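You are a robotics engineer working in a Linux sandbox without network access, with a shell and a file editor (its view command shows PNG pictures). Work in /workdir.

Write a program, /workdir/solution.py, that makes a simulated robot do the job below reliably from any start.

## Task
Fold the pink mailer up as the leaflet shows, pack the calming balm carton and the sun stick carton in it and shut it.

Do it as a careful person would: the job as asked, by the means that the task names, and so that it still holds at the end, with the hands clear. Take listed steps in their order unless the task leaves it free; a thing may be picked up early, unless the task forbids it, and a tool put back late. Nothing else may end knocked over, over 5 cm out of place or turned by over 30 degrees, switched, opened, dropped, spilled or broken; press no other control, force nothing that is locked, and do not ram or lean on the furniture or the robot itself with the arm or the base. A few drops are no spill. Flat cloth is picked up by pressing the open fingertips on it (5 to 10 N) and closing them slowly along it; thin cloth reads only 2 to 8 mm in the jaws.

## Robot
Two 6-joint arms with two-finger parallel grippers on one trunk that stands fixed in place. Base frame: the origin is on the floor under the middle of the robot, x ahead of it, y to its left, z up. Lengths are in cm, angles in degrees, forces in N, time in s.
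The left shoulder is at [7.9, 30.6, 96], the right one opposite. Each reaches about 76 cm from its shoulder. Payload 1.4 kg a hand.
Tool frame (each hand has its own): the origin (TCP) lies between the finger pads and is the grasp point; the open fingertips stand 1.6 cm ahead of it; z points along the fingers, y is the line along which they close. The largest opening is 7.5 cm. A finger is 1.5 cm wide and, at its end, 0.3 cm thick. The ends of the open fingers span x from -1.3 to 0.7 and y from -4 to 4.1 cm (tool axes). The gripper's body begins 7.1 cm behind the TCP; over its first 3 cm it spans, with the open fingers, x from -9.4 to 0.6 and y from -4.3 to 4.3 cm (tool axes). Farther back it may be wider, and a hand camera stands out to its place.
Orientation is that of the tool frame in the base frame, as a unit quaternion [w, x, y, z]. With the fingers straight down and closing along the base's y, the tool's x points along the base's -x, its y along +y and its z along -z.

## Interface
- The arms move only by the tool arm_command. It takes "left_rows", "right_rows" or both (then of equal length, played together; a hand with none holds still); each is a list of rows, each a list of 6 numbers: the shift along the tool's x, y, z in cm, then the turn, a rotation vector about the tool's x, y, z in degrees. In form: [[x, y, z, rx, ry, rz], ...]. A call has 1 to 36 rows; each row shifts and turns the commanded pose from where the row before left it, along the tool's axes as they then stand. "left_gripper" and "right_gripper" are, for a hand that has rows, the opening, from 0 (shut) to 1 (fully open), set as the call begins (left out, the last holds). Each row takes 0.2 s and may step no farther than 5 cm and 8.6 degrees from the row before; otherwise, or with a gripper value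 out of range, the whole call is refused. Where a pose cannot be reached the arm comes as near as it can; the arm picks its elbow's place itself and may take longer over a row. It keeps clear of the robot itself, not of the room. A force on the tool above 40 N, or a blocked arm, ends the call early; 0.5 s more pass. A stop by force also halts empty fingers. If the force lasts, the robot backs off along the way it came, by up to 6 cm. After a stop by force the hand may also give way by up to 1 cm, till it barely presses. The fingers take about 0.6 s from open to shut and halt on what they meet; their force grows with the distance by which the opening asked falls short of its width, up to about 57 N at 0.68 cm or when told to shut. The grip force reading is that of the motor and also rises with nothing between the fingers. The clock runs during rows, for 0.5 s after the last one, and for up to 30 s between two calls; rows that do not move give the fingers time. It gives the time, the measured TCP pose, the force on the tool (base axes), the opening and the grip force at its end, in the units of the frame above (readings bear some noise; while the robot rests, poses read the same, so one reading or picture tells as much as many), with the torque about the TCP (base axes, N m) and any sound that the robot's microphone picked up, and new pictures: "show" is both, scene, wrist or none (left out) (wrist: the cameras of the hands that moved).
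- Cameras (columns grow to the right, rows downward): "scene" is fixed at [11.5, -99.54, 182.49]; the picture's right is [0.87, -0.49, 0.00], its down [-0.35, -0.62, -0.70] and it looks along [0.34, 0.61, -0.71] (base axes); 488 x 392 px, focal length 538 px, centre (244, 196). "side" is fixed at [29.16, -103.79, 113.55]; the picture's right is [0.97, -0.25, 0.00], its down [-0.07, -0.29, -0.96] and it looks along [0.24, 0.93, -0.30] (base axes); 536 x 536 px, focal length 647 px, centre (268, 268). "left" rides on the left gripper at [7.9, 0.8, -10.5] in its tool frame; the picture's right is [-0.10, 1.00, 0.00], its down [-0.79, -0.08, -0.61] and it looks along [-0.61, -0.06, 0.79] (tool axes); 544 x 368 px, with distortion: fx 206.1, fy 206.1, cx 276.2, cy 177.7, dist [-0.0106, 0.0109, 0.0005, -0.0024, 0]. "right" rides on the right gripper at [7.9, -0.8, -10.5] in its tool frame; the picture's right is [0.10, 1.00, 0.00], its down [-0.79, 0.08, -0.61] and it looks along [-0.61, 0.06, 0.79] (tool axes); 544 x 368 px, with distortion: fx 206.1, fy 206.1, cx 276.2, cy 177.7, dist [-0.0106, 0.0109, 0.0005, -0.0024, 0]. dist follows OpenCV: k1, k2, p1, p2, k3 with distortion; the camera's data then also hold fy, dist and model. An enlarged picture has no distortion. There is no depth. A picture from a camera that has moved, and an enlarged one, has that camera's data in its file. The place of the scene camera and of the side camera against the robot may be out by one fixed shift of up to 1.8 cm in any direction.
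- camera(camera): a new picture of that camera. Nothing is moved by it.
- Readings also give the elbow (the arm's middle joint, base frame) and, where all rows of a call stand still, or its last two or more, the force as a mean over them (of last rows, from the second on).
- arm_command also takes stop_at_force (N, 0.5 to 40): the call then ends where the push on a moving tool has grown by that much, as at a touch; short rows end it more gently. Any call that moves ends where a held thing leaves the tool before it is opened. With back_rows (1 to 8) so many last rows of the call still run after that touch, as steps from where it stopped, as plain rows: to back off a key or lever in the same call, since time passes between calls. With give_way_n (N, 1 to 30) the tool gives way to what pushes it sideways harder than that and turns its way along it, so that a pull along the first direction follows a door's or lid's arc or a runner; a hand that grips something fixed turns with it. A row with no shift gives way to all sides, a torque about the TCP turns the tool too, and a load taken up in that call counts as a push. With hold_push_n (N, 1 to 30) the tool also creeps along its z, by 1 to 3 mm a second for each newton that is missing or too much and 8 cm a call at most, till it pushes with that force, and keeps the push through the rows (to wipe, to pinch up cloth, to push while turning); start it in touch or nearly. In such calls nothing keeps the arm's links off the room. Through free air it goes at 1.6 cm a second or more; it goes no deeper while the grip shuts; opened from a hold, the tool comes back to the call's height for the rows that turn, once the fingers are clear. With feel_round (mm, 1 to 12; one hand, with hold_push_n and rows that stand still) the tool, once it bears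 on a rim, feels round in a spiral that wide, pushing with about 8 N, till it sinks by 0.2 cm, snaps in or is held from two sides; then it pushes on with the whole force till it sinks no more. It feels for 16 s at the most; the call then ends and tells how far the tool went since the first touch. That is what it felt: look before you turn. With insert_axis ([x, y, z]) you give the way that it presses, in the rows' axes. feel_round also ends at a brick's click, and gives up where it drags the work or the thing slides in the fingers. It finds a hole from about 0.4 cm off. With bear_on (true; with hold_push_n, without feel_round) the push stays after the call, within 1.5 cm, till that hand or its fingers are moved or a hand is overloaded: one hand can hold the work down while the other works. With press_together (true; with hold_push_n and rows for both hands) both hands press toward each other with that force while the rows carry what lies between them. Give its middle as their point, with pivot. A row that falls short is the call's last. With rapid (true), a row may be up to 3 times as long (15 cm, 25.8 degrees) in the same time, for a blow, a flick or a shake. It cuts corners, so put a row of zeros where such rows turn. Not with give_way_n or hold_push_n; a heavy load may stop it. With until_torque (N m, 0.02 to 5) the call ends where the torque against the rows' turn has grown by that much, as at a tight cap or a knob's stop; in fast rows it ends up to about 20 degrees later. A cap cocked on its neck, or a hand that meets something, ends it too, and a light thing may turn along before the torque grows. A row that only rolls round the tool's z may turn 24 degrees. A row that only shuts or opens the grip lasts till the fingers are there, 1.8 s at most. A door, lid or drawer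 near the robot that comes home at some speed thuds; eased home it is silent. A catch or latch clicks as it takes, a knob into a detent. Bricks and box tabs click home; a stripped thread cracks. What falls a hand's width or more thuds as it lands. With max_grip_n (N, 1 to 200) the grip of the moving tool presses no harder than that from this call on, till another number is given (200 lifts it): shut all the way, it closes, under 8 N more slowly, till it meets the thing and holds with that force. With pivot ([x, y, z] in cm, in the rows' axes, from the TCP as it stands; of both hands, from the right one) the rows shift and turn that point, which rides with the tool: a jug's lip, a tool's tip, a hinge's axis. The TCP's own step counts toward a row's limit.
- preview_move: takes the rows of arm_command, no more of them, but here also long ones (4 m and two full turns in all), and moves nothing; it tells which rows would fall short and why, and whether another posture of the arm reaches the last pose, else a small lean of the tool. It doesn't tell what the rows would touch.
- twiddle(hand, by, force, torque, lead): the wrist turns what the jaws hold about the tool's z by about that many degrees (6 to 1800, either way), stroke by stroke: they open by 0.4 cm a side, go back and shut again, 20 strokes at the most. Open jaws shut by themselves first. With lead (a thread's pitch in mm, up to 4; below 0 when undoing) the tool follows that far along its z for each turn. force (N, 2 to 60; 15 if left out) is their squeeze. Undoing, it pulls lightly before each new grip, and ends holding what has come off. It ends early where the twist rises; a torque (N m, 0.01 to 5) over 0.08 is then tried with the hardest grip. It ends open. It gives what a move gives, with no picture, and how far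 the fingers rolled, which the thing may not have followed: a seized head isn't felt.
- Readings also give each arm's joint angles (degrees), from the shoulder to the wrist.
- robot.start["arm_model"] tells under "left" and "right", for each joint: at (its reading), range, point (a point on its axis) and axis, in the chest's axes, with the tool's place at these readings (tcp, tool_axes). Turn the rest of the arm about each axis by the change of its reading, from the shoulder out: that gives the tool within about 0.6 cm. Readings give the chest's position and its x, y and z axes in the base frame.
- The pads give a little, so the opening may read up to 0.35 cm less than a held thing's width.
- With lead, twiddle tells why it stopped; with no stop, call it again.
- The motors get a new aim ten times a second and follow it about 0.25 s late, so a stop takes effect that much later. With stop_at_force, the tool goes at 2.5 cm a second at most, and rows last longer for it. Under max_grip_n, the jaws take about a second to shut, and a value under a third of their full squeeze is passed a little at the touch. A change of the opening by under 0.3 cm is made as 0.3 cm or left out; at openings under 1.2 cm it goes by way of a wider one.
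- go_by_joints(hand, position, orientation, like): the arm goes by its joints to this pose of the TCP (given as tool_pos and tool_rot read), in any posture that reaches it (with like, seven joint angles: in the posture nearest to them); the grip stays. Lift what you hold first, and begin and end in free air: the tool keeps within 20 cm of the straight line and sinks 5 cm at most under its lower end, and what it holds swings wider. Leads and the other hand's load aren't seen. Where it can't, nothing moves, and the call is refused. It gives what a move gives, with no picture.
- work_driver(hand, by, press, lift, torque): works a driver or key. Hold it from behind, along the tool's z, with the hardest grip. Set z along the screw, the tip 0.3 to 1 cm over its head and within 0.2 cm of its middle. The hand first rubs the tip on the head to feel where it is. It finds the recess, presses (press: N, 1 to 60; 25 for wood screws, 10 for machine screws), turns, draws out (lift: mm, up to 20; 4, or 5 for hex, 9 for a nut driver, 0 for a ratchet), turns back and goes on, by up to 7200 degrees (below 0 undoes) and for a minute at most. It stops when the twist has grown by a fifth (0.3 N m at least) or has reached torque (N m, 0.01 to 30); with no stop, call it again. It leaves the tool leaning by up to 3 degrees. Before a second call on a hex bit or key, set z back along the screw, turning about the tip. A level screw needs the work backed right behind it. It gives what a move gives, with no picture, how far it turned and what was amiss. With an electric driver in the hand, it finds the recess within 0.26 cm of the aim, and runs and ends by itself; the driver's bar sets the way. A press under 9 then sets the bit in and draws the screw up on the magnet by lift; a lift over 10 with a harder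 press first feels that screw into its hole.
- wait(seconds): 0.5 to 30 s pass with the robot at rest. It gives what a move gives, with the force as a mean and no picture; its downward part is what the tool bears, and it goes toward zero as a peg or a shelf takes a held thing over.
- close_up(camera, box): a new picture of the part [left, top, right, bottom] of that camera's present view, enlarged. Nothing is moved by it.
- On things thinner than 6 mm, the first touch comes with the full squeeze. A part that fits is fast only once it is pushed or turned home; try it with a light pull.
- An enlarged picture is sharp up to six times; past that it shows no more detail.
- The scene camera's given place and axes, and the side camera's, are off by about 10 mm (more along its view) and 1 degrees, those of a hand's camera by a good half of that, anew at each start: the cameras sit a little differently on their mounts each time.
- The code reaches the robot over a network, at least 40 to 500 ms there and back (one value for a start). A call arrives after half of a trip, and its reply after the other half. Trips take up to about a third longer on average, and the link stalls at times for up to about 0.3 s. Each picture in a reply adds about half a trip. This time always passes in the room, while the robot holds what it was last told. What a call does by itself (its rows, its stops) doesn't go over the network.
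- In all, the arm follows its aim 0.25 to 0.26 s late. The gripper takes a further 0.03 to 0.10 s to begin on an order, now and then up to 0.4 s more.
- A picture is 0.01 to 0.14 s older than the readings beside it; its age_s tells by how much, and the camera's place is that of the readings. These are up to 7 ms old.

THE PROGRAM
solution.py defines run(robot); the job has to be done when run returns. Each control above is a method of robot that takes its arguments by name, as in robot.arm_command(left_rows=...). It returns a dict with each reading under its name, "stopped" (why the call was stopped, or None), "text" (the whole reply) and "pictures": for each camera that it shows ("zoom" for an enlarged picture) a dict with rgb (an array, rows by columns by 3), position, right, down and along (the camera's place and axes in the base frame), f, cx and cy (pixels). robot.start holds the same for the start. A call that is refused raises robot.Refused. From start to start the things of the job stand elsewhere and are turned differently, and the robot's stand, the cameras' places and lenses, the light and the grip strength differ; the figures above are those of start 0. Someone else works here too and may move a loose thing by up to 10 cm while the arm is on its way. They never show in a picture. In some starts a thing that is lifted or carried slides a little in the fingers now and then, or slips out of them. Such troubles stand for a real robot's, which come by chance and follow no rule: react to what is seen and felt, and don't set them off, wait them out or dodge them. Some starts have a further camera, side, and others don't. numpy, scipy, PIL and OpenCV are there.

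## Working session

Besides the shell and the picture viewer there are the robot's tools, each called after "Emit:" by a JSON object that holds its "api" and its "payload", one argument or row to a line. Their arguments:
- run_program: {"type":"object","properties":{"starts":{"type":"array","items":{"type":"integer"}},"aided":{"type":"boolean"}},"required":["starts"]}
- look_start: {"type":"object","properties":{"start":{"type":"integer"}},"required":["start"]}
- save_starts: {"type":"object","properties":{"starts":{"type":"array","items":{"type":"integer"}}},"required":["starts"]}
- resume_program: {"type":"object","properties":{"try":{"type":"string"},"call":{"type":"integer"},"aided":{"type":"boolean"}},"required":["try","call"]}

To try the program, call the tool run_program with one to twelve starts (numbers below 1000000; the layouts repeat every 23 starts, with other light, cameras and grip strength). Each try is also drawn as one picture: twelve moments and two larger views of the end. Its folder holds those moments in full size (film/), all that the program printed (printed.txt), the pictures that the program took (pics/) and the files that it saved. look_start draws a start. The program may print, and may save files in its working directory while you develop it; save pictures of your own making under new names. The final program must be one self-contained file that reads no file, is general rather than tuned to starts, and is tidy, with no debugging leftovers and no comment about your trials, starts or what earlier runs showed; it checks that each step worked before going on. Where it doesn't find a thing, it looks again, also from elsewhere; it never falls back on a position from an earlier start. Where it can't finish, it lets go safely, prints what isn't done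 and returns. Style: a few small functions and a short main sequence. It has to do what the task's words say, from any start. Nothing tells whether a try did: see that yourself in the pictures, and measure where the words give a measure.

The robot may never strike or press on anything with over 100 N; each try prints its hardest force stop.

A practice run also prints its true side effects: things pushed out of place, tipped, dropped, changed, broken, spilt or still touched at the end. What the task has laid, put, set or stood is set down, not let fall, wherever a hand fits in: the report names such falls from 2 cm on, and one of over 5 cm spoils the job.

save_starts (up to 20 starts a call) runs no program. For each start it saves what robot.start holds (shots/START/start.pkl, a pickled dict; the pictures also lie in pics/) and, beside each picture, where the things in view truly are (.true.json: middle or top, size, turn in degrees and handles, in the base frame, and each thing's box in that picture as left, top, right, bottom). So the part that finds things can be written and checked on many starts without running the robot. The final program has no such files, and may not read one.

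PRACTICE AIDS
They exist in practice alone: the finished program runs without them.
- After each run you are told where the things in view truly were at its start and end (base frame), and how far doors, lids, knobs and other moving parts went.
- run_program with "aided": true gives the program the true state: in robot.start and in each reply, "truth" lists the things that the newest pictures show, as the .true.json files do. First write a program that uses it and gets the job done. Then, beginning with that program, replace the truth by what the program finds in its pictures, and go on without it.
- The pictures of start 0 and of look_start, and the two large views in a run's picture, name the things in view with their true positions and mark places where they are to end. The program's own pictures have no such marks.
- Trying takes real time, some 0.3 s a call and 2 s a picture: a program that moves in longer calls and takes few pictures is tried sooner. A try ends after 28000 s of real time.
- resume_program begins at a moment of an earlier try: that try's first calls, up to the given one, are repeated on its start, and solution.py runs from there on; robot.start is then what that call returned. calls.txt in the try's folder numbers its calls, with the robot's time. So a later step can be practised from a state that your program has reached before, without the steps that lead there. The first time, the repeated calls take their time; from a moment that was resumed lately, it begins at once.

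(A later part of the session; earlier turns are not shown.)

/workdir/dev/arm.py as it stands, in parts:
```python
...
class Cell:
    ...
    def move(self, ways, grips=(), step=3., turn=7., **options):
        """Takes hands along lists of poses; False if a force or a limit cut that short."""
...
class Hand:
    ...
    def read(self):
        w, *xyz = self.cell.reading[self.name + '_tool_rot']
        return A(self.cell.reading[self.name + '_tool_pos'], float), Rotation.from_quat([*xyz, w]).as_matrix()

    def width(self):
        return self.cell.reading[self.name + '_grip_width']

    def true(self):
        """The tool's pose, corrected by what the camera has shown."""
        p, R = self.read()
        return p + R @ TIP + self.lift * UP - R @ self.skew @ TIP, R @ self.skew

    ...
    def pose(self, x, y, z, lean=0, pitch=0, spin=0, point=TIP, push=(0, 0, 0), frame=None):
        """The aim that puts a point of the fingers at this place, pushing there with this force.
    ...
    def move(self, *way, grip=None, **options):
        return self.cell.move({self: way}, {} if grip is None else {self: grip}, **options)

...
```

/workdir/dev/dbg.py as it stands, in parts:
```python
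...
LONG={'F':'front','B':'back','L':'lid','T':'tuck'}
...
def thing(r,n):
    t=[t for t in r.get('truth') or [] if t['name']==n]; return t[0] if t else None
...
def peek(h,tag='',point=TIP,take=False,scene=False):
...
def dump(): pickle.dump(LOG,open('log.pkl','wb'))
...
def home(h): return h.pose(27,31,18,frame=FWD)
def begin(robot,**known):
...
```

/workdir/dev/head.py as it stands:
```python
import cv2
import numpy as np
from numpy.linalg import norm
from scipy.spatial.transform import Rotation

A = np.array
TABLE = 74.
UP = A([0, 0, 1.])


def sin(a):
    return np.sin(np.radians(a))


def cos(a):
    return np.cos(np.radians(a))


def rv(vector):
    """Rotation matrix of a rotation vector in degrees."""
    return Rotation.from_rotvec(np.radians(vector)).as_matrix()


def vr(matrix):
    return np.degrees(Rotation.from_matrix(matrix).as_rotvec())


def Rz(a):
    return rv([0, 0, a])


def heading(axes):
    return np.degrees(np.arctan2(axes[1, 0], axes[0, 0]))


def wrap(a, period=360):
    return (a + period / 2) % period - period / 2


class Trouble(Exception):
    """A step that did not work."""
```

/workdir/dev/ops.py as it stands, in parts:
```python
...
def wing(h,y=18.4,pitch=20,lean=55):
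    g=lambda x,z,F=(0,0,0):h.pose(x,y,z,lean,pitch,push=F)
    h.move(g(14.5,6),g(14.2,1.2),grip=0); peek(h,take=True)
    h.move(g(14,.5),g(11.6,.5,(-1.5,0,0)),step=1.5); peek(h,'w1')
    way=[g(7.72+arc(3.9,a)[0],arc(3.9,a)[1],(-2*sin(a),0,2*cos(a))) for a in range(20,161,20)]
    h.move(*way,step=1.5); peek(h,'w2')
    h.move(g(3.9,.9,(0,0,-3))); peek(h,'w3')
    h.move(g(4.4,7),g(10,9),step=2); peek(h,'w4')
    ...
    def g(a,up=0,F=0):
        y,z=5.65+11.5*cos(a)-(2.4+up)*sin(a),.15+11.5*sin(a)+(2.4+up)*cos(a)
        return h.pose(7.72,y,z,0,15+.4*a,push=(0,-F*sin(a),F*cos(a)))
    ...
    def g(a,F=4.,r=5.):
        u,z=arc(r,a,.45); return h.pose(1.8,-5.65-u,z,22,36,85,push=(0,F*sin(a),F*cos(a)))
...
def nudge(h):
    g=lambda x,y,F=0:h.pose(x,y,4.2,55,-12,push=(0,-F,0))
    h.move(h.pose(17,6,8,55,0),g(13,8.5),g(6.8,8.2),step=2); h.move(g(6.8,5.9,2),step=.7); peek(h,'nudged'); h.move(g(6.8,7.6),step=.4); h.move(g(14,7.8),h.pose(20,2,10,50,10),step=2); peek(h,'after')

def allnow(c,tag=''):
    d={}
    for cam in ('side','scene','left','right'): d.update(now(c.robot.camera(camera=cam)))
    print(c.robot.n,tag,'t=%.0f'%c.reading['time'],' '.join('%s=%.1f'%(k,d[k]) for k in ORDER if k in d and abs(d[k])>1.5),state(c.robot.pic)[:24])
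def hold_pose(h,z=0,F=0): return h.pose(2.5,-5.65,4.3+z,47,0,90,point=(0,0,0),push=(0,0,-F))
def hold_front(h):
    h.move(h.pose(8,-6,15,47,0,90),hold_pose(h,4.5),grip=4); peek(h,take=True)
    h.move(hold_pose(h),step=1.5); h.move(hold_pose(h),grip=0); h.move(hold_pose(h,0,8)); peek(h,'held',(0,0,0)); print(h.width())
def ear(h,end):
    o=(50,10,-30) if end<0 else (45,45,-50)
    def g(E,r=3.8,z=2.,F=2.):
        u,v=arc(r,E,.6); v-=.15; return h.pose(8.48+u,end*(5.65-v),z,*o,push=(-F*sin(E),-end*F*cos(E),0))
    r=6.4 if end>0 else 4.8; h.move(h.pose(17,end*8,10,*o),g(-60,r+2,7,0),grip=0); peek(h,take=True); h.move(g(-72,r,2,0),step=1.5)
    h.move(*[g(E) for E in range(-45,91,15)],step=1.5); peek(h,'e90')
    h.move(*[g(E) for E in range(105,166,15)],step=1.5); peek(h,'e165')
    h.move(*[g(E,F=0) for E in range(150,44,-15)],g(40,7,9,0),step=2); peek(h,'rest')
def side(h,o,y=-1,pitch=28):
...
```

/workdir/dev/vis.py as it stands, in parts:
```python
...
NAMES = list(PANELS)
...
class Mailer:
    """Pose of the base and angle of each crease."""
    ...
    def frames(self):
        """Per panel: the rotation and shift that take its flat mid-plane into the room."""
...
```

```bash
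cd /workdir && cat dev/dbg.py dev/ops.py dev/e21.py dev/b.sh
```

```text
import pickle
np.set_printoptions(precision=1, suppress=True, linewidth=200)
LOG=[]; SEEN={}
SH={'front wall':'F','back wall':'B','lid':'L','tuck flap':'T'}
ORDER='F B L T lG rG lFE rFE lBE rBE lO lW lI rO rW rI'.split()
LONG={'F':'front','B':'back','L':'lid','T':'tuck'}
for s,n in(('l','left '),('r','right ')): LONG.update({s+k:n+v for k,v in dict(G='wing',FE='front ear',BE='back ear',O='outer',W='top',I='inner').items()})
def short(n):
    n=n[12:]
    if n in SH: return SH[n]
    s,r=n.split(' ',1); return s[0]+{'front ear':'FE','back ear':'BE','outer wall':'O','wall top':'W','inner wall':'I','lid wing':'G'}[r]
def thing(r,n):
    t=[t for t in r.get('truth') or [] if t['name']==n]; return t[0] if t else None
def now(r): return {short(t['name']):t['now'] for t in r.get('truth') or [] if 'now' in t}
def state(r):
    d=now(r); m=thing(r,'pink mailer'); o=''
    if m:
        k=(*m['centre'][:2],m['yaw'],m.get('tilt'))
        if np.abs(A(k)-SEEN.get('m',0)).max()>.25: o='M%.1f,%.1f y%.0f t%s '%k; SEEN['m']=k
    o+=' '.join('%s=%.0f'%(k,d[k]) for k in ORDER if k in d and abs(d[k]-SEEN.get(k,0))>.9)
    SEEN.update({k:v for k,v in d.items() if abs(v-SEEN.get(k,0))>.9}); return '# '+o
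class Spy:
    def __init__(s,r): s.r=r; s.start=r.start; s.Refused=r.Refused; s.n=0; s.pic=r.start; s.angles={LONG[k]:v for k,v in now(r.start).items()}
    def __getattr__(s,k):
        def f(**a):
            r=getattr(s.r,k)(**a); s.n+=1; t=r.get('text','')
            if r.get('pictures'): s.pic=r; s.angles.update({LONG[k]:v for k,v in now(r).items()})
            bad=[l[:5]+l[l.find('('):] for l in t.split('\n') if 'out of reach' in l]
            if r.get('stopped') or bad: print('  !!',s.n,(r.get('stopped') or '')[:100],bad)
            for l in t.split('\n'):
                if 'sound' in l or 'hear' in l or 'click' in l: print('  ~',s.n,l[:120])
            return r
        return f
def truth_mailer(c):
    t=thing(c.robot.pic,'pink mailer'); return Mailer([*t['centre'][:2],74],Rz(t['yaw']),c.robot.angles)
def peek(h,tag='',point=TIP,take=False,scene=False):
    c=h.cell; v=h.view(); g=c.mailer.bent(c.robot.angles); m,q=fit(v,g,doubt=(1.,2.)); p,R=h.true(); st=state(c.robot.pic)
    LOG.append((c.robot.n,tag,h.name,c.robot.pic,v.eye,v.axes,g.origin,g.axes,dict(c.robot.angles)))
    at=(p+R@(A(point)*[1,h.side,1])-m.origin)@m.axes*[h.side,1,1]
    if tag: print(c.robot.n,tag,h.name[0],'[%.2f %.1f %.2f]'%tuple(at),'read',h.where(point),'F',(A(c.reading[h.name+'_ft_force'])@m.axes*[h.side,1,1]).round().astype(int),'q%.1f'%q,st)
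    if take and q>.55 and m.axes[2,2]>.99: h.adopt(m)
    elif take: print(c.robot.n,'not adopted q%.2f'%q)
    if scene: c.robot.camera(camera='side' if 'side' in c.robot.start.get('pictures',{'side':1}) else 'scene')
    return at
def dump(): pickle.dump(LOG,open('log.pkl','wb'))
FWD=Mailer([0,0,74],Rz(-90))
def home(h): return h.pose(27,31,18,frame=FWD)
def begin(robot,**known):
    c=Cell(Spy(robot)); c.robot.angles={**{LONG[k]:v for k,v in known.items()},**c.robot.angles}; c.move({h:[h.above(3),home(h)] for h in c.hands},{h:7.5 for h in c.hands})
    for h in c.hands:
        h.find_mount()
    c.robot.camera(camera='scene'); t=c.mailer=truth_mailer(c)
    for h in c.hands:
        v=h.view(); m,q=fit(v,t.bent(c.robot.angles),reaches=(20,14,9,6,4,2,2)); h.adopt(m); R=h.true()[1]
        h.skew=h.skew@R.T@Rz(wrap(heading(t.axes)-heading(c.mailer.axes)))@R
        print(h.name,'mount',h.mount,'skew',vr(h.skew),'lift %.2f q%.2f'%(h.lift,q))
    c.mailer=t.bent(c.robot.angles)
    return c,c.left,c.right
def pin(h,x,y,lean=40,pitch=5,z=.3,f=15,high=4,side=(0,0),spin=0):
    z+=.3*sin(lean)
    h.move(h.pose(x,y,z+high,lean,pitch,spin),grip=0); peek(h,take=True)
    h.move(h.pose(x,y,z+.2,lean,pitch,spin),step=1); press(h,(x,y,z,lean,pitch,spin),f)
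def press(h,at,f):
    push=0; felt=0
    for _ in range(6):
        push+=np.clip((f-felt)/1.8,-6,6); h.move(h.pose(*at,push=(0,0,-push)),step=.7); felt=h.cell.reading[h.name+'_ft_force'][2]
        if abs(felt-f)<3.5: break
    print('press',round(push),round(felt))
def trace(h,way,tag='',limit=16,point=TIP,off=None,look=()):
    off=np.zeros(3) if off is None else off
    for i,(at,o,push) in enumerate(way):
        h.move(h.pose(*(A(at)+off),*o,point=point,push=push),step=1.2)
        f=A(h.cell.reading[h.name+'_ft_force'])@h.cell.mailer.axes*[h.side,1,1]; err=A(at)-h.where(point)+.08*A(push)
        if i in look or i-len(way) in look: peek(h,tag+str(i),point); print('     want',A(at),'off',off)
        if norm(f)>limit: print('limit',i,f); break
        off=off+.7*err; off*=min(1,3/max(norm(off),1e-6))
    return off
def unpin(h,d=9): h.move(h.above(.5),h.above(d),step=2)
def peel(h,hinge,edge,y,name,lean=9,pitch=0,push=7,end=70,lead=3):
    T=(.65 if pitch>3 else -.55 if pitch<-3 else .05,-3.75,1.85); g=lambda x,z,F=(0,0,0):h.pose(x,y,z,lean,pitch,0,T,F); x0=edge+.8; L=edge-hinge
    h.move(g(x0,6),g(x0,1.5),grip=7.5); peek(h,'',T,True)
    h.move(g(x0,.5),g(x0,-.1,(0,0,-3)),g(edge,-.1,(-2,0,-3)),g(edge,-.1,(-push-1,0,-2)),step=.6); b=peek(h,'',T)
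    h.move(*[g(hinge+L*cos(a),L*sin(a),(-push*cos(a)-lead*sin(a),0,-push*sin(a)+lead*cos(a))) for a in range(0,end+1,10)],step=1); p=peek(h,'',T); n=now(h.cell.robot.pic)
    show=lambda n:{k:round(v) for k,v in n.items() if abs(v)>1.5 and (k[0]==name[0] and k[1]in name[1]+'OW' )}
    h.move(g(hinge+L*cos(end)+1,L+2),g(x0,L+2),step=2); peek(h,'',T)
    print(name,'push %.2f %.2f | end %.2f %.2f'%(b[0]-edge,b[2],p[0]-hinge,p[2]),show(n),'rest',show(now(h.cell.robot.pic)))
def arc(r,a,t=.45): return r*cos(a)+t*sin(a),.15+r*sin(a)-t*cos(a)
def wing(h,y=18.4,pitch=20,lean=55):
    g=lambda x,z,F=(0,0,0):h.pose(x,y,z,lean,pitch,push=F)
    h.move(g(14.5,6),g(14.2,1.2),grip=0); peek(h,take=True)
    h.move(g(14,.5),g(11.6,.5,(-1.5,0,0)),step=1.5); peek(h,'w1')
    way=[g(7.72+arc(3.9,a)[0],arc(3.9,a)[1],(-2*sin(a),0,2*cos(a))) for a in range(20,161,20)]
    h.move(*way,step=1.5); peek(h,'w2')
    h.move(g(3.9,.9,(0,0,-3))); peek(h,'w3')
    h.move(g(4.4,7),g(10,9),step=2); peek(h,'w4')
def drag(c,x,y,y0=2,pitch=5):
    h=c.right
    for _ in range(4):
        m=c.mailer; d=(A([x,y,74])-m.origin)@m.axes
        if norm(d)<.8: break
        pin(h,0,y0,25,pitch,f=7); h.move(h.pose(d[0],y0+d[1],.4,25,pitch,push=(*5*d[:2]/norm(d),-7)),step=1); h.move(h.above(1),h.above(5))
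        c.mailer.origin=c.mailer.origin+.85*m.axes@d; v=h.view(); m,q=fit(v,c.mailer.bent(c.robot.angles),reaches=(30,20,14,9,6,4,2,2),doubt=(2,4)); h.adopt(m); print('drag',d,m.origin,round(heading(m.axes)),q)
    h.move(h.above(5),home(h))
def lift_lid(h):
    def g(a,up=0,F=0):
        y,z=5.65+11.5*cos(a)-(2.4+up)*sin(a),.15+11.5*sin(a)+(2.4+up)*cos(a)
        return h.pose(7.72,y,z,0,15+.4*a,push=(0,-F*sin(a),F*cos(a)))
    h.move(g(0,9),g(0,4.5),grip=4); peek(h,take=True)
    h.move(g(0)); h.move(g(0),g(0),g(0),grip=0,max_grip_n=15); peek(h,'grip'); print(h.width())
    for a0,a1 in ((0,40),(50,90)):
        h.move(*[g(a,0,2.5) for a in range(a0,a1+1,10)],step=2); peek(h,'l%d'%a1,scene=1)
    h.move(g(90),g(90),grip=4,max_grip_n=200); h.move(g(90,3),h.pose(18,5,15,30,20),h.pose(16,12,8,55,0)); peek(h,'rest',scene=1)
def front_wall(h,o):
    c=h.cell
    def g(a,F=4.,r=5.):
        u,z=arc(r,a,.45); return h.pose(1.8,-5.65-u,z,22,36,85,push=(0,F*sin(a),F*cos(a)))
    h.move(g(45,0,14),g(10,0,8.5),grip=0); peek(h,'f0',take=True)
    o.move(o.pose(0,8,12,12,25),o.pose(0,10.3,4,12,25),grip=0); o.move(o.pose(0,10.3,1.2,12,25),step=1); peek(h,'tip')
    h.move(g(7,0,8),g(12,0,4.7),step=1); peek(h,'under')
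    o.move(o.pose(0,9,6,12,25),o.pose(4,2.5,7,30,10),step=2); pin(o,4,2.6,30,10,f=20,high=4); peek(h,'pinned',take=True)
    trace(h,[((1.8,-5.65-arc(5.1,a)[0],arc(5.1,a)[1]),(22,36,85),(0,5.5*sin(a),5.5*cos(a))) for a in (25,40,55,70,85,100,115,128,138,142)],'f',11,look=(2,5,7,-1))
    h.move(*[g(a,0) for a in range(140,59,-10)],g(55,0,12),step=1.5); peek(h,'rest')
    o.move(o.above(.5),o.pose(6,2,9,30,15),step=2); h.move(h.pose(14,-13,14,25,25,45),h.pose(22,0,14,30,10))
def back_wall(h,o):
    def g(a,x,r,F,lean=55,pitch=0):
        u,z=arc(r,a,.45+.3*sin(a)); return h.pose(x,5.65+u,z,lean,pitch,push=(0,-F*sin(a),F*cos(a)))
    o.move(o.pose(0,-2,9,10,10),grip=0); peek(o,take=True); o.move(o.pose(0,-3.6,1.2,10,10),o.pose(0,-4,.9,10,35),step=1); press(o,(0,-3.8,.7,10,35),22); peek(o,'blocker')
    h.move(h.pose(20,0,14,30,10),h.pose(17,12,8,55,0),g(22,12,7,0),grip=0); peek(h,'b0',take=True); h.move(g(22,5,7,0))
    f=lambda a,*v:np.interp(a,(60,100,150),v)
    C=(.6,0,1.75)
    def w(a):
        u,z=arc(f(a,6.8,5.9,5.9),a,.2); F=f(a,3,5,7); return (f(a,5,4,2),5.65+u,z),(f(a,55,55,50),f(a,0,0,-12)),(0,-F*sin(a),F*cos(a))
    off=trace(h,[w(a) for a in (35,50,65,80,92,104,116,127,136)],'b',24,C,look=(6,8))
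    for a,F in ((143,9),(150,11),(158,13),(164,15),(168,17),(170,19)):
        at,oo,_=w(a); h.move(h.pose(*(A(at)+off*[1,.5,0]),*oo,point=C,push=(0,-.35*F,-F)),step=1); p=peek(h,'p%d'%a,C)
        if p[2]<2.6 or h.cell.reading[h.name+'_ft_force'][2]>27: break
    print(state(h.cell.robot.camera(camera='side')))
    h.move(g(160,2,5.2,3,50,-10),g(145,4,4.8,2,53,-12),*[g(a,6.5,4.2,1,55,-15) for a in (130,115,100,85,72)],step=1); peek(h,'b72',scene=1); print(state(h.cell.robot.pic))
    h.move(g(72,16,4.2,0,55,-10),h.pose(20,2,12,40,10),step=2)
    o.move(o.above(.5),o.pose(0,-3,2,10,10),o.pose(0,-2,10,10,10),step=1.5); peek(o,'rest')
def nudge(h):
    g=lambda x,y,F=0:h.pose(x,y,4.2,55,-12,push=(0,-F,0))
    h.move(h.pose(17,6,8,55,0),g(13,8.5),g(6.8,8.2),step=2); h.move(g(6.8,5.9,2),step=.7); peek(h,'nudged'); h.move(g(6.8,7.6),step=.4); h.move(g(14,7.8),h.pose(20,2,10,50,10),step=2); peek(h,'after')

def allnow(c,tag=''):
    d={}
    for cam in ('side','scene','left','right'): d.update(now(c.robot.camera(camera=cam)))
    print(c.robot.n,tag,'t=%.0f'%c.reading['time'],' '.join('%s=%.1f'%(k,d[k]) for k in ORDER if k in d and abs(d[k])>1.5),state(c.robot.pic)[:24])
def hold_pose(h,z=0,F=0): return h.pose(2.5,-5.65,4.3+z,47,0,90,point=(0,0,0),push=(0,0,-F))
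def hold_front(h):
    h.move(h.pose(8,-6,15,47,0,90),hold_pose(h,4.5),grip=4); peek(h,take=True)
    h.move(hold_pose(h),step=1.5); h.move(hold_pose(h),grip=0); h.move(hold_pose(h,0,8)); peek(h,'held',(0,0,0)); print(h.width())
def ear(h,end):
    o=(50,10,-30) if end<0 else (45,45,-50)
    def g(E,r=3.8,z=2.,F=2.):
        u,v=arc(r,E,.6); v-=.15; return h.pose(8.48+u,end*(5.65-v),z,*o,push=(-F*sin(E),-end*F*cos(E),0))
    r=6.4 if end>0 else 4.8; h.move(h.pose(17,end*8,10,*o),g(-60,r+2,7,0),grip=0); peek(h,take=True); h.move(g(-72,r,2,0),step=1.5)
    h.move(*[g(E) for E in range(-45,91,15)],step=1.5); peek(h,'e90')
    h.move(*[g(E) for E in range(105,166,15)],step=1.5); peek(h,'e165')
    h.move(*[g(E,F=0) for E in range(150,44,-15)],g(40,7,9,0),step=2); peek(h,'rest')
def side(h,o,y=-1,pitch=28):
    def g(a,F=1.5,w=0):
        u,z=arc(np.interp(a,(0,106),(11.2,10.7)),a); return h.pose(8.83+u,y,z,55,pitch,0,(.05,-w/2,1.85),(-F*sin(a),0,F*cos(a)))
    def cup(psi,lean,w,F=2.5):
        return h.pose(8.48-.35*sin(psi/2)-4.2*sin(psi)+.2*cos(psi),y,6.6-.15*(psi/180)+4.2*cos(psi)+.2*sin(psi),lean,pitch,0,(.05,-w/2,1.85),(-F*cos(psi),0,-F*sin(psi)))
    h.move(h.pose(24,-3,8,55,pitch),h.pose(23.5,-3,2,55,pitch),grip=0); peek(h,take=True)
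    o.move(hold_pose(o,2.8,-1),step=1); peek(h,'lifted')
    h.move(h.pose(23,-3.5,.5,55,pitch),h.pose(20,-3.5,.6,55,pitch,push=(-1,0,0)),step=1.5); o.move(hold_pose(o,0,10),step=1); peek(h,'under')
    h.move(*[g(a) for a in range(10,71,10)],step=1.5); peek(h,'a70')
    h.move(g(72,w=6),grip=6); h.move(*[g(a,w=6) for a in (80,90,100)],cup(35,55,6),step=1.5); peek(h,'p35',(.05,-3,1.85),scene=1)
    for psi,lean,w in ((60,45,6),(90,28,5.7),(120,14,4.7),(150,7,3),(170,4,1.6),(180,3,.6)):
        h.move(cup(psi,lean,w),grip=w,step=1.2); peek(h,'p%d'%psi,(.05,-w/2,1.85),scene=1)
    print(h.width(),h.cell.reading[h.name+'_finger_force']); allnow(h.cell,'pinched')
    h.move(cup(180,3,.6,0),grip=3); h.move(h.pose(8.5,y-5,12,3,pitch),h.pose(18,y-5,14,25,20)); peek(h,'done')
def run(robot):
    c,L,R=begin(robot,F=75,B=28,lG=86,rG=89)
    back_wall(R,L)
    c.move({x:[x.above(4),home(x)] for x in c.hands}); allnow(c); print('resume',c.robot.n)
    dump()
cd /workdir; cat dev/head.py dev/vis.py dev/arm.py dev/dbg.py dev/ops.py dev/$1 > solution.py; python3 -c "exec(open('solution.py').read())"
```

```bash
cd /workdir && cat dev/geo.py dev/g5.py dev/e19.py dev/e20.py dev/e15.py dev/vt.py dev/lg.py dev/mont.py; ls runs/041_start21 runs/041_start21/film
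```

```text
for f in 'head vis arm'.split(): exec(open('/workdir/dev/%s.py'%f).read())
from scipy.ndimage import distance_transform_edt as edt
import itertools
np.set_printoptions(precision=1,suppress=True,linewidth=200)
G=.2; LO=A([-13,-9,-28.]); SHP=(140,90,165); _S={}
def solid(w):
    if w not in _S:
        x,y,z=np.meshgrid(*[LO[i]+G*np.arange(SHP[i]) for i in range(3)],indexing='ij'); ay=abs(y)
        xmin=np.interp(z,(-5.5,-4.3,-3,1.6),(-9.4,-6.3,-4.5,-.55)); t=np.interp(z,(-5.4,-1.2,1.6),(2.4,.65,.25))
        s=(z<=1.65)&(z>=-7.1)&(x<=.65)&(x>=xmin)&(ay>=w/2-.1)&(ay<=np.minimum(w/2+t,max(4.3,w/2+.7)))
        s|=(z<=-6.3)&(z>=-10.1)&(x<=.65)&(x>=-9.4)&(ay<=np.where(z<-7.1,4.3,max(w/2+.5,2.4)))
        s|=(z<=-10)&(z>=-22)&((x+4.4)**2+y*y<3.1**2)
        s|=(abs(z+12.3)<.5)&(x>-4)&(x<8)&(ay<.8); s|=((x-8.6)**2+(z+11.4)**2<1.8**2)&(ay<2)
        pts=np.c_[x[s],y[s],z[s]]; _S[w]=((edt(~s)-edt(s)+s*.5-.5*~s)*G).astype(np.float32),pts[np.random.default_rng(0).choice(len(pts),2500)]
    return _S[w]
def sdf(w,p,R,pts):
    q=((pts-p)@R-LO)/G; ok=((q>0)&(q<A(SHP)-1)).all(1); d=np.full(len(pts),5.); i=np.round(q[ok]).astype(int); d[ok]=solid(w)[0][i[:,0],i[:,1],i[:,2]]; return d
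g=np.stack(np.meshgrid(np.arange(-22.2,22.3,.45),np.arange(-12,29,.45)),-1).reshape(-1,2); k=panel_at(g); PX=np.r_[g[k>=0],RIM]; PK=np.r_[k[k>=0],RIM_OF]
def cloud(m):
    t,s=m.frames(); return np.einsum('nij,nj->ni',t[PK][:,:,:2],PX)+s[PK]
LONG={'F':'front','B':'back','L':'lid','T':'tuck'}
for s,n in(('l','left '),('r','right ')): LONG.update({s+k:n+v for k,v in dict(G='wing',FE='front ear',BE='back ear',O='outer',W='top',I='inner').items()})
SHORT={v:k for k,v in LONG.items()}; SHORT['base']='base'
def M(x=44,y=0,yaw=-90,**a):
    d={}
    for k,v in a.items():
        for kk in ([k] if k in LONG else ['l'+k,'r'+k]): d[LONG[kk]]=v
    return Mailer([x,y,74],Rz(yaw),d)
class C: pass
def hands(m=None):
    c=C(); c.reading={s+'_tool_'+k:v for s in('left','right') for k,v in(('pos',[0,0,0]),('rot',[1,0,0,0]))}; c.mailer=m; return c,Hand(c,'left'),Hand(c,'right')
def ik(h,p,R):
    J=h.joints(p,R); hub,sh,el,fe,wr=[j[0] for j in J[:5]]; ac=J[1][1]; out=np.cross(ac,UP); ang=lambda v:np.degrees(np.arctan2(v@out,v[2]))
    q1=ang(el-sh); q3=wrap(ang(fe-el)-q1+13.76); q4=wrap(ang(wr-fe)-q1-q3); q5=90+np.degrees(np.arcsin(R[:,2]@ac)); ref=J[4][1]
    ref=ref*np.sign(np.cross(ac,wr-fe)@ref); q6=np.degrees(np.arctan2(np.cross(ref,R[:,0])@R[:,2],ref@R[:,0]))
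    return dict(reach=51.6-norm(fe-sh),q4=88-abs(q4),q5=88-abs(q5-90),q6=118-abs(q6)),q6
def check(h,pose,w,m,pts=None):
    p,R=pose; d=sdf(w,p,R,cloud(m) if pts is None else pts)-.15; o={}
    for k in np.unique(PK[d<2.5]): o[SHORT[NAMES[k]]]=d[PK==k].min()
    hp=solid(w)[1]@R.T+p; far=solid(w)[1][:,2]<-.5; o['table']=hp[far,2].min()-74; lo=hp[:,2]<90
    if lo.any(): o['body']=hp[lo,0].min()-21.5
    j=ik(h,p,R)[0]; o.update(reach=j['reach'],q4=j['q4']/4,q6=j['q6']/4,q5=j['q5']/4); return o
def between(a,wa,b,wb): return min(sdf(wa,*a,solid(wb)[1]@b[1].T+b[0]).min(),norm(a[0]-a[1]@[4.4,0,16.6]-b[0]+b[1]@[4.4,0,16.6])-20)
def fmt(o,lim=1.5): return ' '.join('%s%.1f'%(k+':',v) for k,v in sorted(o.items(),key=lambda t:t[1]) if v<lim)
def search(h,stages,skip=(),leans=range(-10,61,10),pitches=range(-20,61,10),spins=range(-90,91,30),top=4,cap=2.):
    """stages: [(mailer,(x,y,z),w,point)] one orientation for all"""
    res=[]; cl=[cloud(s[0]) for s in stages]
    for o in itertools.product(leans,pitches,spins):
        worst={}
        for (m,xyz,w,pt),c in zip(stages,cl):
            for k,v in check(h,h.pose(*xyz,*o,point=pt,frame=m),w,m,c).items(): worst[k]=min(worst.get(k,9),v)
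            if min([9]+[v+skip.get(k,0) for k,v in worst.items()])<-.3: break
        else: res.append((min([cap]+[v+skip.get(k,0) for k,v in worst.items()]),o,worst))
    res.sort(key=lambda r:-r[0])
    for r in res[:top]: print('   ',r[1],fmt(r[2],2))
    return res
def arc(r,a,t=.45): return r*cos(a)+t*sin(a),.15+r*sin(a)-t*cos(a)
def sweep(h,pose,w,ms,tag='',lim=2):
    o={}
    for m in ms:
        for k,v in check(h,pose,w,m).items(): o[k]=min(o.get(k,9),v)
    print(tag,fmt(o,lim))
exec(open('/workdir/dev/geo.py').read())
c,L,R=hands(M())
ms=[M(F=F,B=26,G=88) for F in range(0,151,10)]
def g(a,r=5.):
    u,z=arc(r,a,.45); return R.pose(1.8,-5.65-u,z,25,38,80)
for o in ((4,2.6,.5,30,10,-30),(5,2.6,.5,35,15,-30),(6,2.6,.5,35,20,-30),(4,2.6,.5,30,15,30),(4,2.6,.5,30,10,0)):
    sweep(L,L.pose(*o),0,ms,o); print(A([between(L.pose(*o),0,g(a),0) for a in (20,90,150)]))
for a in (20,60,100,140,150): sweep(R,g(a),0,[M(F=a-5,B=26,G=88)],a)
print('lid back')
st=dict(F=80,B=85,L=-40,G=88)
def ear(E,end,z,r=3.8,t=.6):
    u,v=r*cos(E)+t*sin(E),r*sin(E)-t*cos(E); return (8.48+u,end*(5.65-v),z)
search(R,[(M(**st,rBE=E),ear(E,1,2.),0,TIP) for E in (-30,30,60,90,120,150,160)],{'rBE':1.6,'base':2,'rO':2,'B':.3},top=5)
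hp=L.pose(2.5,-5.65,4.2,47,0,90,point=(0,0,0))
for E in (-70,-45): sweep(R,R.pose(*ear(E,1,2,4.6),45,45,-50),0,[M(**st,rBE=-35)],E)
for z in (7,12): sweep(R,R.pose(*ear(-70,1,z,4.6),45,45,-50),0,[M(**st,rBE=-35)],z)
for E in (-70,-45): sweep(R,R.pose(*ear(E,-1,2,4.6),50,10,-30),0,[M(**st,rBE=85,rFE=-10)],E)
def run(robot):
    c,L,R=begin(robot); drag(c,38,2)
    pin(L,2,-2,48,20,f=24); lift_lid(R); unpin(L,3); c.move({x:[x.above(6),home(x)] for x in c.hands}); drag(c,44,1,0,15); print('resume',c.robot.n)
    R.move(R.pose(22,0,14,30,20),R.pose(16,12,8,55,0))
    pin(L,10.5,-2.8,45,15,f=24,high=3); back_wall(R,L); L.move(L.above(.5),L.pose(18,-4,12,48,15))
    c.move({x:[home(x)] for x in c.hands}); allnow(c); print('resume',c.robot.n)
    R.move(R.pose(12,-10,14,20,30,60)); front_wall(R,L); L.move(L.above(.5),L.pose(14,-2,10,42,30,-30)); c.move({x:[x.above(6),home(x)] for x in c.hands}); allnow(c); print('resume',c.robot.n)
    hold_front(L); R.move(R.pose(18,0,14,45,30,-30)); ear(R,1); ear(R,-1); allnow(c); print('resume',c.robot.n)
    side(R,L); allnow(c)
    dump()
def run(robot):
    c,L,R=begin(robot,B=26,lG=86,rG=89)
    front_wall(R,L); print('resume',c.robot.n); back_wall(R,L)
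    c.move({x:[x.above(4),home(x)] for x in c.hands}); allnow(c); print('resume',c.robot.n)
    dump()
def run(robot):
    c,L,R=begin(robot)
    pin(L,1,17.5,42,20); peel(R,7.72,13.05,18.6,'rG',pitch=22); unpin(L,6); L.move(L.pose(13,18,8,20,22))
    pin(R,1,17.5,42,20); peel(L,7.72,13.05,18.6,'lG',pitch=22); wing(L); unpin(R,6); R.move(R.pose(14,18,8,55,20))
    pin(L,1,17.5,22,20); wing(R); unpin(L)
    c.move({x:[home(x)] for x in c.hands}); drag(c,41,4); print('resume',c.robot.n)
    pin(L,0,-3,42,0); peel(R,8.48,13.7,-8.5,'rFE'); unpin(L,3); pin(L,-2,3,35,0); wall(R,-1); unpin(L)
    c.move({x:[home(x)] for x in c.hands})
    dump()
for f in 'head vis arm dbg'.split(): exec(open('/workdir/dev/%s.py'%f).read())
import sys,json,time; sys.path.insert(0,'/workdir/dev'); from mont import mont
def draw(v,m,col=(0,255,0),im=None,k=1):
    if im is None: im=cv2.resize(v.rgb[...,::-1].astype(np.uint8),None,fx=k,fy=k,interpolation=cv2.INTER_CUBIC)
    for p in visible_rim(v,m)[1]: cv2.circle(im,tuple(np.int32(np.round((p+.5)*k-.5))),0 if k==1 else 1,col,-1)
    return im
def entry(e):
    n,tag,h,r,eye,axes,o,ax,ang=e; v=View(r['pictures'][h]); v.eye,v.axes=eye,axes; return v,Mailer(o,ax,ang)
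# python3 dev/lg.py RUN tag tag ... -> m0.png of logged wrist views
exec(open('/workdir/dev/vt.py').read())
import glob
LG=pickle.load(open(glob.glob('/workdir/runs/%s_*/log.pkl'%sys.argv[1])[0],'rb')); ims=[]
for e in LG:
    if e[1] in sys.argv[2:] or str(e[0]) in sys.argv[2:]:
        v,m=entry(e); im=v.rgb[...,::-1].astype(np.uint8).copy(); cv2.putText(im,'%d %s'%e[:2],(4,16),0,.6,(0,255,255),2); ims.append(im)
mont(ims,'/workdir/m0.png',min(3,len(ims)),.8 if len(ims)>2 else 1)
import cv2,numpy as np,sys,os
def mont(files,out,cols=3,scale=1.0,label=True):
    ims=[cv2.imread(x) if isinstance(x,str) else x for x in files]
    if scale!=1: ims=[cv2.resize(i,None,fx=scale,fy=scale,interpolation=cv2.INTER_AREA if scale<1 else cv2.INTER_CUBIC) for i in ims]
    for i,f in zip(ims,files):
        if isinstance(f,str) and label: cv2.putText(i,os.path.basename(f)[:-4],(3,14),0,.5,(0,255,255),1)
    H=max(i.shape[0] for i in ims); W=max(i.shape[1] for i in ims)
    ims=[cv2.copyMakeBorder(i,0,H-i.shape[0],0,W-i.shape[1],0) for i in ims]
    while len(ims)%cols: ims.append(ims[0]*0)
    cv2.imwrite(out,np.vstack([np.hstack(ims[i:i+cols]) for i in range(0,len(ims),cols)]))
if __name__=='__main__':
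    mont(sys.argv[3:],'/workdir/m0.png',int(sys.argv[1]),float(sys.argv[2]))
runs/041_start21:
calls.txt
film
film.png
log.pkl
pics
printed.txt
solution.py

runs/041_start21/film:
00_173s.png
01_183s.png
02_193s.png
03_203s.png
04_217s.png
05_228s.png
06_228s.png
07_242s.png
08_257s.png
09_268s.png
10_279s.png
11_280s.png
```

View /workdir/start0/pics/000_side.png

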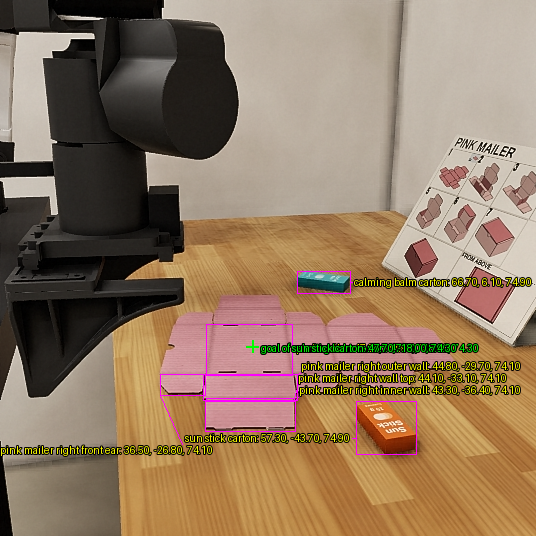

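```bash
cd /workdir
python3 - <<'E'
s=open('/workdir/dev/ops.py').read()
a=s.index('def hold_front'); b=s.index('def ear(')
s=s[:a]+'''def hold_front(h,F=88):
    dy=4.3/np.tan(np.radians(F)); g=lambda z,y=0:h.pose(2.5,-5.65-y,4.3+z,47,0,90,point=(0,0,0))
    h.move(h.pose(8,-6,15,47,0,90),g(4.5,dy),grip=6); peek(h,take=True)
    h.move(g(0,dy),step=1.5); h.move(g(0,dy*.6),g(0,dy*.6),g(0,dy*.6),grip=0); h.move(hold_pose(h,0,8)); peek(h,'held',(0,0,0),take=True); print(h.width())
'''+s[b:]
open('/workdir/dev/ops.py','w').write(s)
E
cat > dev/e22.py <<'E'
def run(robot):
    c,L,R=begin(robot,F=59,B=77,L=-20,lG=86,rG=89)
    allnow(c); hold_front(L,59); R.move(R.pose(18,0,14,45,30,-30)); ear(R,1); ear(R,-1); allnow(c); print('resume',c.robot.n)
    nudge(R); side(R,L); allnow(c)
    dump()
E
sh dev/b.sh e22.py
```

```text
(no output)
```

Emit:
{"api": "resume_program", "payload": {
  "try": "040_start21",
  "call": 196,
  "aided": true
}}

```text
start 21: the program ran to its end; ended at 360 s after 87 calls; force stops 0; side effects: care box front is still touched; picture: runs/042_start21/film.png
truly, at the start (base frame, cm): pink mailer middle [33.1, 8.2, 74.1], turned -102.0 degrees; calming balm carton middle [50.4, 34.7, 74.9], turned -177.0 degrees; pink mailer inside top [33.5, 8.1, 74.3], turned -102.0 degrees; sun stick carton middle [37.8, -24.7, 74.9], turned 82.0 degrees; pink mailer right wall top middle [29.8, -7.0, 74.1], turned to 0.0 degrees (shut 90.0, open 0.0); pink mailer right outer wall middle [30.6, -3.6, 74.1], turned to -0.0 degrees (shut 90.0, open 0.0); pink mailer right inner wall middle [29.1, -10.3, 74.1], turned to 0.0 degrees (shut 90.0, open 0.0); pink mailer right front ear middle [22.3, -0.7, 74.1], turned to -0.0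 degrees (shut 90.0, open 0.0); pink mailer right back ear middle [39.2, -4.4, 74.1], turned to 0.0 degrees (shut 90.0, open 0.0); pink mailer front wall middle [24.6, 10.0, 74.1], turned to 0.0 degrees (shut 90.0, open 0.0); pink mailer back wall middle [41.7, 6.3, 74.1], turned to -0.0 degrees (shut 90.0, open 0.0); pink mailer right lid wing middle [48.1, -5.4, 74.1], turned to 0.0 degrees (shut 90.0, open 0.0); pink mailer lid middle [50.2, 4.4, 74.1], turned to -0.0 degrees (shut 90.0, open 0.0); pink mailer left front ear middle [27.0, 20.8, 74.1], turned to -0.0 degrees (shut 90.0, open 0.0); pink mailer left outer wall middle [35.7, 19.9, 74.1], turned to -0.0 degrees (shut 90.0, open 0.0); pink mailer left back ear middle [43.9, 17.1, 74.1], turned to 0.0 degrees (shut 90.0, open 0.0)
truly, at the end (base frame, cm): pink mailer middle [44.4, 1.2, 74.2], turned -101.0 degrees; calming balm carton middle [50.4, 34.7, 74.9], turned -177.0 degrees; pink mailer inside top [44.8, 1.1, 74.3], turned -101.0 degrees; sun stick carton middle [38.5, -22.5, 74.9], turned 81.0 degrees; pink mailer front wall middle [39.0, 2.2, 77.3], turned to 92.1 degrees (shut 90.0, open 0.0); pink mailer left front ear middle [41.0, 13.1, 77.2], turned to -1.0 degrees (shut 90.0, open 0.0); pink mailer left outer wall middle [46.6, 13.0, 74.2], turned to 0.3 degrees (shut 90.0, open 0.0); pink mailer back wall middle [50.9, 0.0, 77.2], turned to 73.7 degrees (shut 90.0, open 0.0); pink mailer right front ear middle [39.1, -8.0, 77.1], turned to 51.4 degrees (shut 90.0, open 0.0); pink mailer left back ear middle [52.9, 10.8, 77.0], turned to -1.2 degrees (shut 90.0, open 0.0); pink mailer left wall top middle [47.3, 16.4, 74.2], turned to -0.0 degrees (shut 90.0, open 0.0); pink mailer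 right outer wall middle [42.2, -10.6, 74.2], turned to 0.8 degrees (shut 90.0, open 0.0); pink mailer right inner wall middle [41.0, -17.4, 74.3], turned to -0.1 degrees (shut 90.0, open 0.0); pink mailer left lid wing middle [54.5, 7.3, 86.0], turned to 85.7 degrees (shut 90.0, open 0.0); pink mailer right wall top middle [41.6, -14.0, 74.2], turned to 0.1 degrees (shut 90.0, open 0.0); pink mailer right back ear middle [47.7, -10.2, 77.4], turned to 30.2 degrees (shut 90.0, open 0.0)
truly, parts that move: pink mailer right wall top turns from 90 (shut) to 0 (open) degrees: 0 at the start, -0.3 to 0.1 on the way, 0.1 at the end; pink mailer right outer wall turns from 90 (shut) to 0 (open) degrees: -0 at the start, -0.8 to 0.8 on the way, 0.8 at the end; pink mailer right inner wall turns from 90 (shut) to 0 (open) degrees: 0 at the start, -0.2 to 0 on the way, -0.1 at the end; pink mailer right front ear turns from 90 (shut) to 0 (open) degrees: -0 at the start, -1 to 166.2 on the way, 51.4 at the end; pink mailer right back ear turns from 90 (shut) to 0 (open) degrees: 0 at the start, -11 to 30.3 on the way, 30.2 at the end; pink mailer front wall turns from 90 (shut) to 0 (open) degrees: 0 at the start, 0 to 92.4 on the way, 92.1 at the end; pink mailer back wall turns from 90 (shut) to 0 (open) degrees: -0 at the start, -0 to 140.2 on the way, 73.7 at the end; pink mailer right lid wing turns from 90 (shut) to 0 (open) degrees: 0 at the start, 0 to 88.9 on the way, 88.9 at the end
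left mount [-0.7 -0.3  1.4] skew [-1.9 -0.3  2.9] lift 0.26 q0.79
right mount [-0.1 -0.4  1.8] skew [0.9 0.1 3.3] lift 0.28 q0.85
10  t=273 F=59.2 lG=85.7 rG=88.9 # M44.9,0.8 y-100 t0 F=5
16 held l [2.65 -5.3 5.41] read [ 2.6 -5.8  5. ] F [ 2 -2 13] q0.6 # M44.4,0.6 y-100 t0 F=92 B=73
0.25
22 e90 r [9.17 1.0 2.04] read [8.7 1.  2.1] F [0 0 0] q0.7 # B=72 rBE=30
24 e165 r [5.38 5.2 2.87] read [5.2 5.  2.8] F [1 0 0] q0.8 # B=63 rBE=14
26 rest r [14.31 1.3 8.87] read [14.2  1.4  8.8] F [-1  1 -2] q0.8 # rBE=22
31 e90 r [9.24 -2.6 1.90] read [ 9.2 -2.6  2. ] F [ 2  0 -2] q0.7 # rFE=81
33 e165 r [5.53 -3.9 1.69] read [ 5.4 -4.   1.8] F [2 4 1] q0.7 # rFE=166
35 rest r [14.18 -2.3 8.58] read [14.4 -2.   8.6] F [ 0  0 -1] q0.8 # rFE=89
39  t=314 F=91.9 B=63.1 rG=88.9 rFE=88.9 rBE=22.0 # 
resume 39
42 nudged r [7.42 6.2 3.84] read [7.2 6.4 4. ] F [ 0  8 -2] q0.7 # M44.5,0.8 y-99 t0 B=95 rBE=30
45 after r [19.76 0.9 10.13] read [20.1  1.6 10. ] F [ 0  2 -1] q0.8 # B=77
49 lifted r [23.71 -3.3 1.40] read [23.7 -3.5  2.4] F [1 0 1] q0.8 # M44.4,0.8 y-101 t7 F=84 B=75
52 under r [20.25 -2.9 1.43] read [19.9 -3.5  1.4] F [1 0 4] q0.7 # M44.4,1.2 y-101 t0 F=92 B=74
54 a70 r [13.52 -1.3 10.18] read [12.8 -1.5 10.4] F [ 0 -1 -1] q0.8 # 
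57 p35 r [7.12 -1.7 9.46] read [ 6.2 -1.9  9.7] F [ 1 -1  2] q0.8 # 
60 p60 r [6.14 -1.9 7.77] read [ 5.2 -2.1  8. ] F [ 1 -2  0] q0.8 # 
63 p90 r [6.04 -2.0 5.15] read [ 5.2 -2.3  5.4] F [1 0 0] q0.5 # 
66 p120 r [7.01 -1.6 3.35] read [ 6.1 -1.9  3.5] F [1 0 0] q0.7 # rFE=80
69 p150 r [8.10 -1.1 2.34] read [ 7.4 -1.4  2.5] F [0 1 1] q0.7 # rFE=51
72 p170 r [9.49 -1.0 1.81] read [ 8.8 -1.2  1.9] F [ 2 -2  1] q0.7 # rFE=31
75 p180 r [10.62 -1.0 1.38] read [ 9.8 -1.4  1.5] F [-1  0 -1] q0.7 # rFE=23
0.65 0.1
80 pinched t=353 F=92.1 B=73.7 rG=88.9 rFE=22.7 rBE=30.2 # 
83 done r [18.69 -5.8 13.82] read [18.1 -6.  14. ] F [0 2 0] q0.7 # rFE=51
87  t=359 F=92.1 B=73.7 lG=85.7 rFE=51.4 rBE=30.2 #
```

```bash
cd /workdir && python3 dev/lg.py 042 e90 e165 lifted under nudged && ls runs/042_start21/pics | head -80 | tr '\n' ' '
```

```text
235_right.json 235_right.png 237_left.json 237_left.png 239_right.json 239_right.png 240_scene.json 240_scene.png 241_left.json 241_left.png 242_right.json 242_right.png 243_side.json 243_side.png 244_scene.json 244_scene.png 245_left.json 245_left.png 246_right.json 246_right.png 248_left.json 248_left.png 252_left.json 252_left.png 255_right.json 255_right.png 259_right.json 259_right.png 261_right.json 261_right.png 263_right.json 263_right.png 265_right.json 265_right.png 269_right.json 269_right.png 271_right.json 271_right.png 273_right.json 273_right.png 274_side.json 274_side.png 275_scene.json 275_scene.png 276_left.json 276_left.png 277_right.json 277_right.png 280_right.json 280_right.png 283_right.json 283_right.png 285_right.json 285_right.png 287_right.json 287_right.png 291_right.json 291_right.png 293_right.json 293_right.png 296_right.json 296_right.png 297_scene.json 297_scene.png 299_right.json 299_right.png 300_scene.json 300_scene.png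 302_right.json 302_right.png 303_scene.json 303_scene.png 305_right.json 305_right.png 306_scene.json 306_scene.png 308_right.json 308_right.png 309_scene.json 309_scene.png 
```

View /workdir/m0.png

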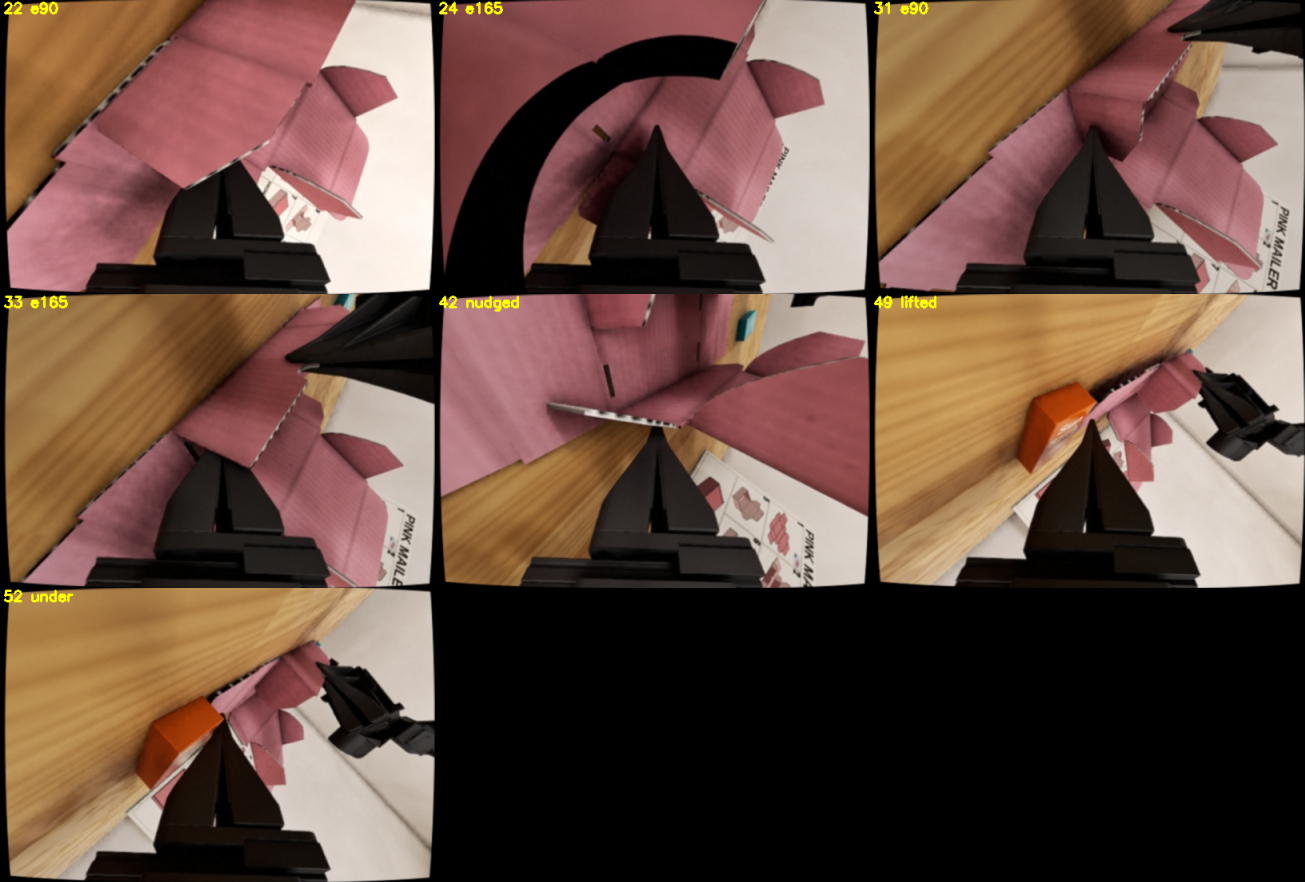

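```bash
cd /workdir
python3 - <<'E'
s=open('/workdir/dev/ops.py').read()
a=s.index('def ear('); b=s.index('def side(')
s=s[:a]+'''def spot(panel,x,y,off,**ang):
    t,s=Mailer([0,0,0],np.eye(3),{LONG[k]:v for k,v in ang.items()}).frames(); k=NAMES.index(LONG[panel])
    return t[k]@[x,y,off]+s[k],t[k][:,2]
def ear(h,end,W=90):
    o=(50,10,-30) if end<0 else (45,45,-50); n='FE' if end<0 else 'BE'
    def g(E,r=3.6,u=2.,F=2.,up=0):
        p,d=spot('r'+n,8.48+r,end*(5.65+u),-.6,**{'r'+n:E,n[0]:W}); return h.pose(p[0],p[1],max(p[2],1.6)+up,*o,push=F*d)
    r=6.4 if end>0 else 4.8; h.move(h.pose(17,end*8,10,*o),g(-60,r+2,2,0,6),grip=0); peek(h,take=True); h.move(g(-72,r,2,0),step=1.5)
    h.move(*[g(E) for E in range(-45,91,15)],step=1.5); peek(h,'e90')
    h.move(*[g(E) for E in range(105,161,11)],step=1.5); peek(h,'e160')
    h.move(*[g(E,F=0) for E in range(150,44,-15)],g(40,7,2,0,7),step=2); peek(h,'rest')
def park(h,name,to):
    t=thing(h.cell.robot.camera(camera='scene'),name); print(t)
    f=Mailer([*t['centre'][:2],74],Rz(wrap(t['yaw']+90,180)-90)); g=lambda f,z:h.pose(0,0,z,frame=f)
    h.move(g(f,14),g(f,5),grip=7.5); h.move(g(f,.6),step=1.5); h.move(g(f,.6),grip=0,max_grip_n=8); print(h.width())
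    e=Mailer([*to,74],f.axes); h.move(g(f,5),g(e,5),g(e,.8),step=2); h.move(g(e,.8),g(e,.8),grip=7.5,max_grip_n=200); h.move(g(e,14))
'''+s[b:]
s=s.replace("h.pose(23,-3.5,.5,55,pitch),h.pose(20,-3.5,.6,55,pitch,push=(-1,0,0)),step=1.5);","h.pose(23,-3.8,.5,55,pitch,push=(0,0,-1)),h.pose(20,-3.8,.5,55,pitch,push=(-1,0,-1)),step=1.5); peek(h,'in');").replace("hold_pose(o,2.8,-1)","hold_pose(o,3.5,-1)")
open('/workdir/dev/ops.py','w').write(s)
E
python3 -c "
import json;d=json.load(open('/workdir/shots/21/pics/000_scene.true.json'))
for t in (d if isinstance(d,list) else d.get('things',d)):
    if 'carton' in t['name']: print(t)
" 
cat > dev/e22.py <<'E'
def run(robot):
    c,L,R=begin(robot,F=59,B=77,L=-20,lG=86,rG=89)
    park(R,'sun stick carton',(33,-42)); park(L,'calming balm carton',(42,46)); c.move({x:[home(x)] for x in c.hands})
    hold_front(L,59); R.move(R.pose(18,0,14,45,30,-30)); ear(R,1,72); ear(R,-1)
    nudge(R); allnow(c); print('resume',c.robot.n); side(R,L); allnow(c)
    dump()
E
sh dev/b.sh e22.py
```

```text
{'name': 'calming balm carton', 'centre': [50.4, 34.7, 74.9], 'size': [4.2, 9.0, 1.9], 'yaw': -177.0, 'tilt': 0, 'foot_top_z': [74.0, 75.9], 'box': [337, 133, 362, 160]}
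{'name': 'sun stick carton', 'centre': [37.8, -24.7, 74.9], 'size': [3.6, 7.5, 1.9], 'yaw': 82.0, 'tilt': 0, 'foot_top_z': [74.0, 75.9], 'box': [165, 280, 209, 319]}
```

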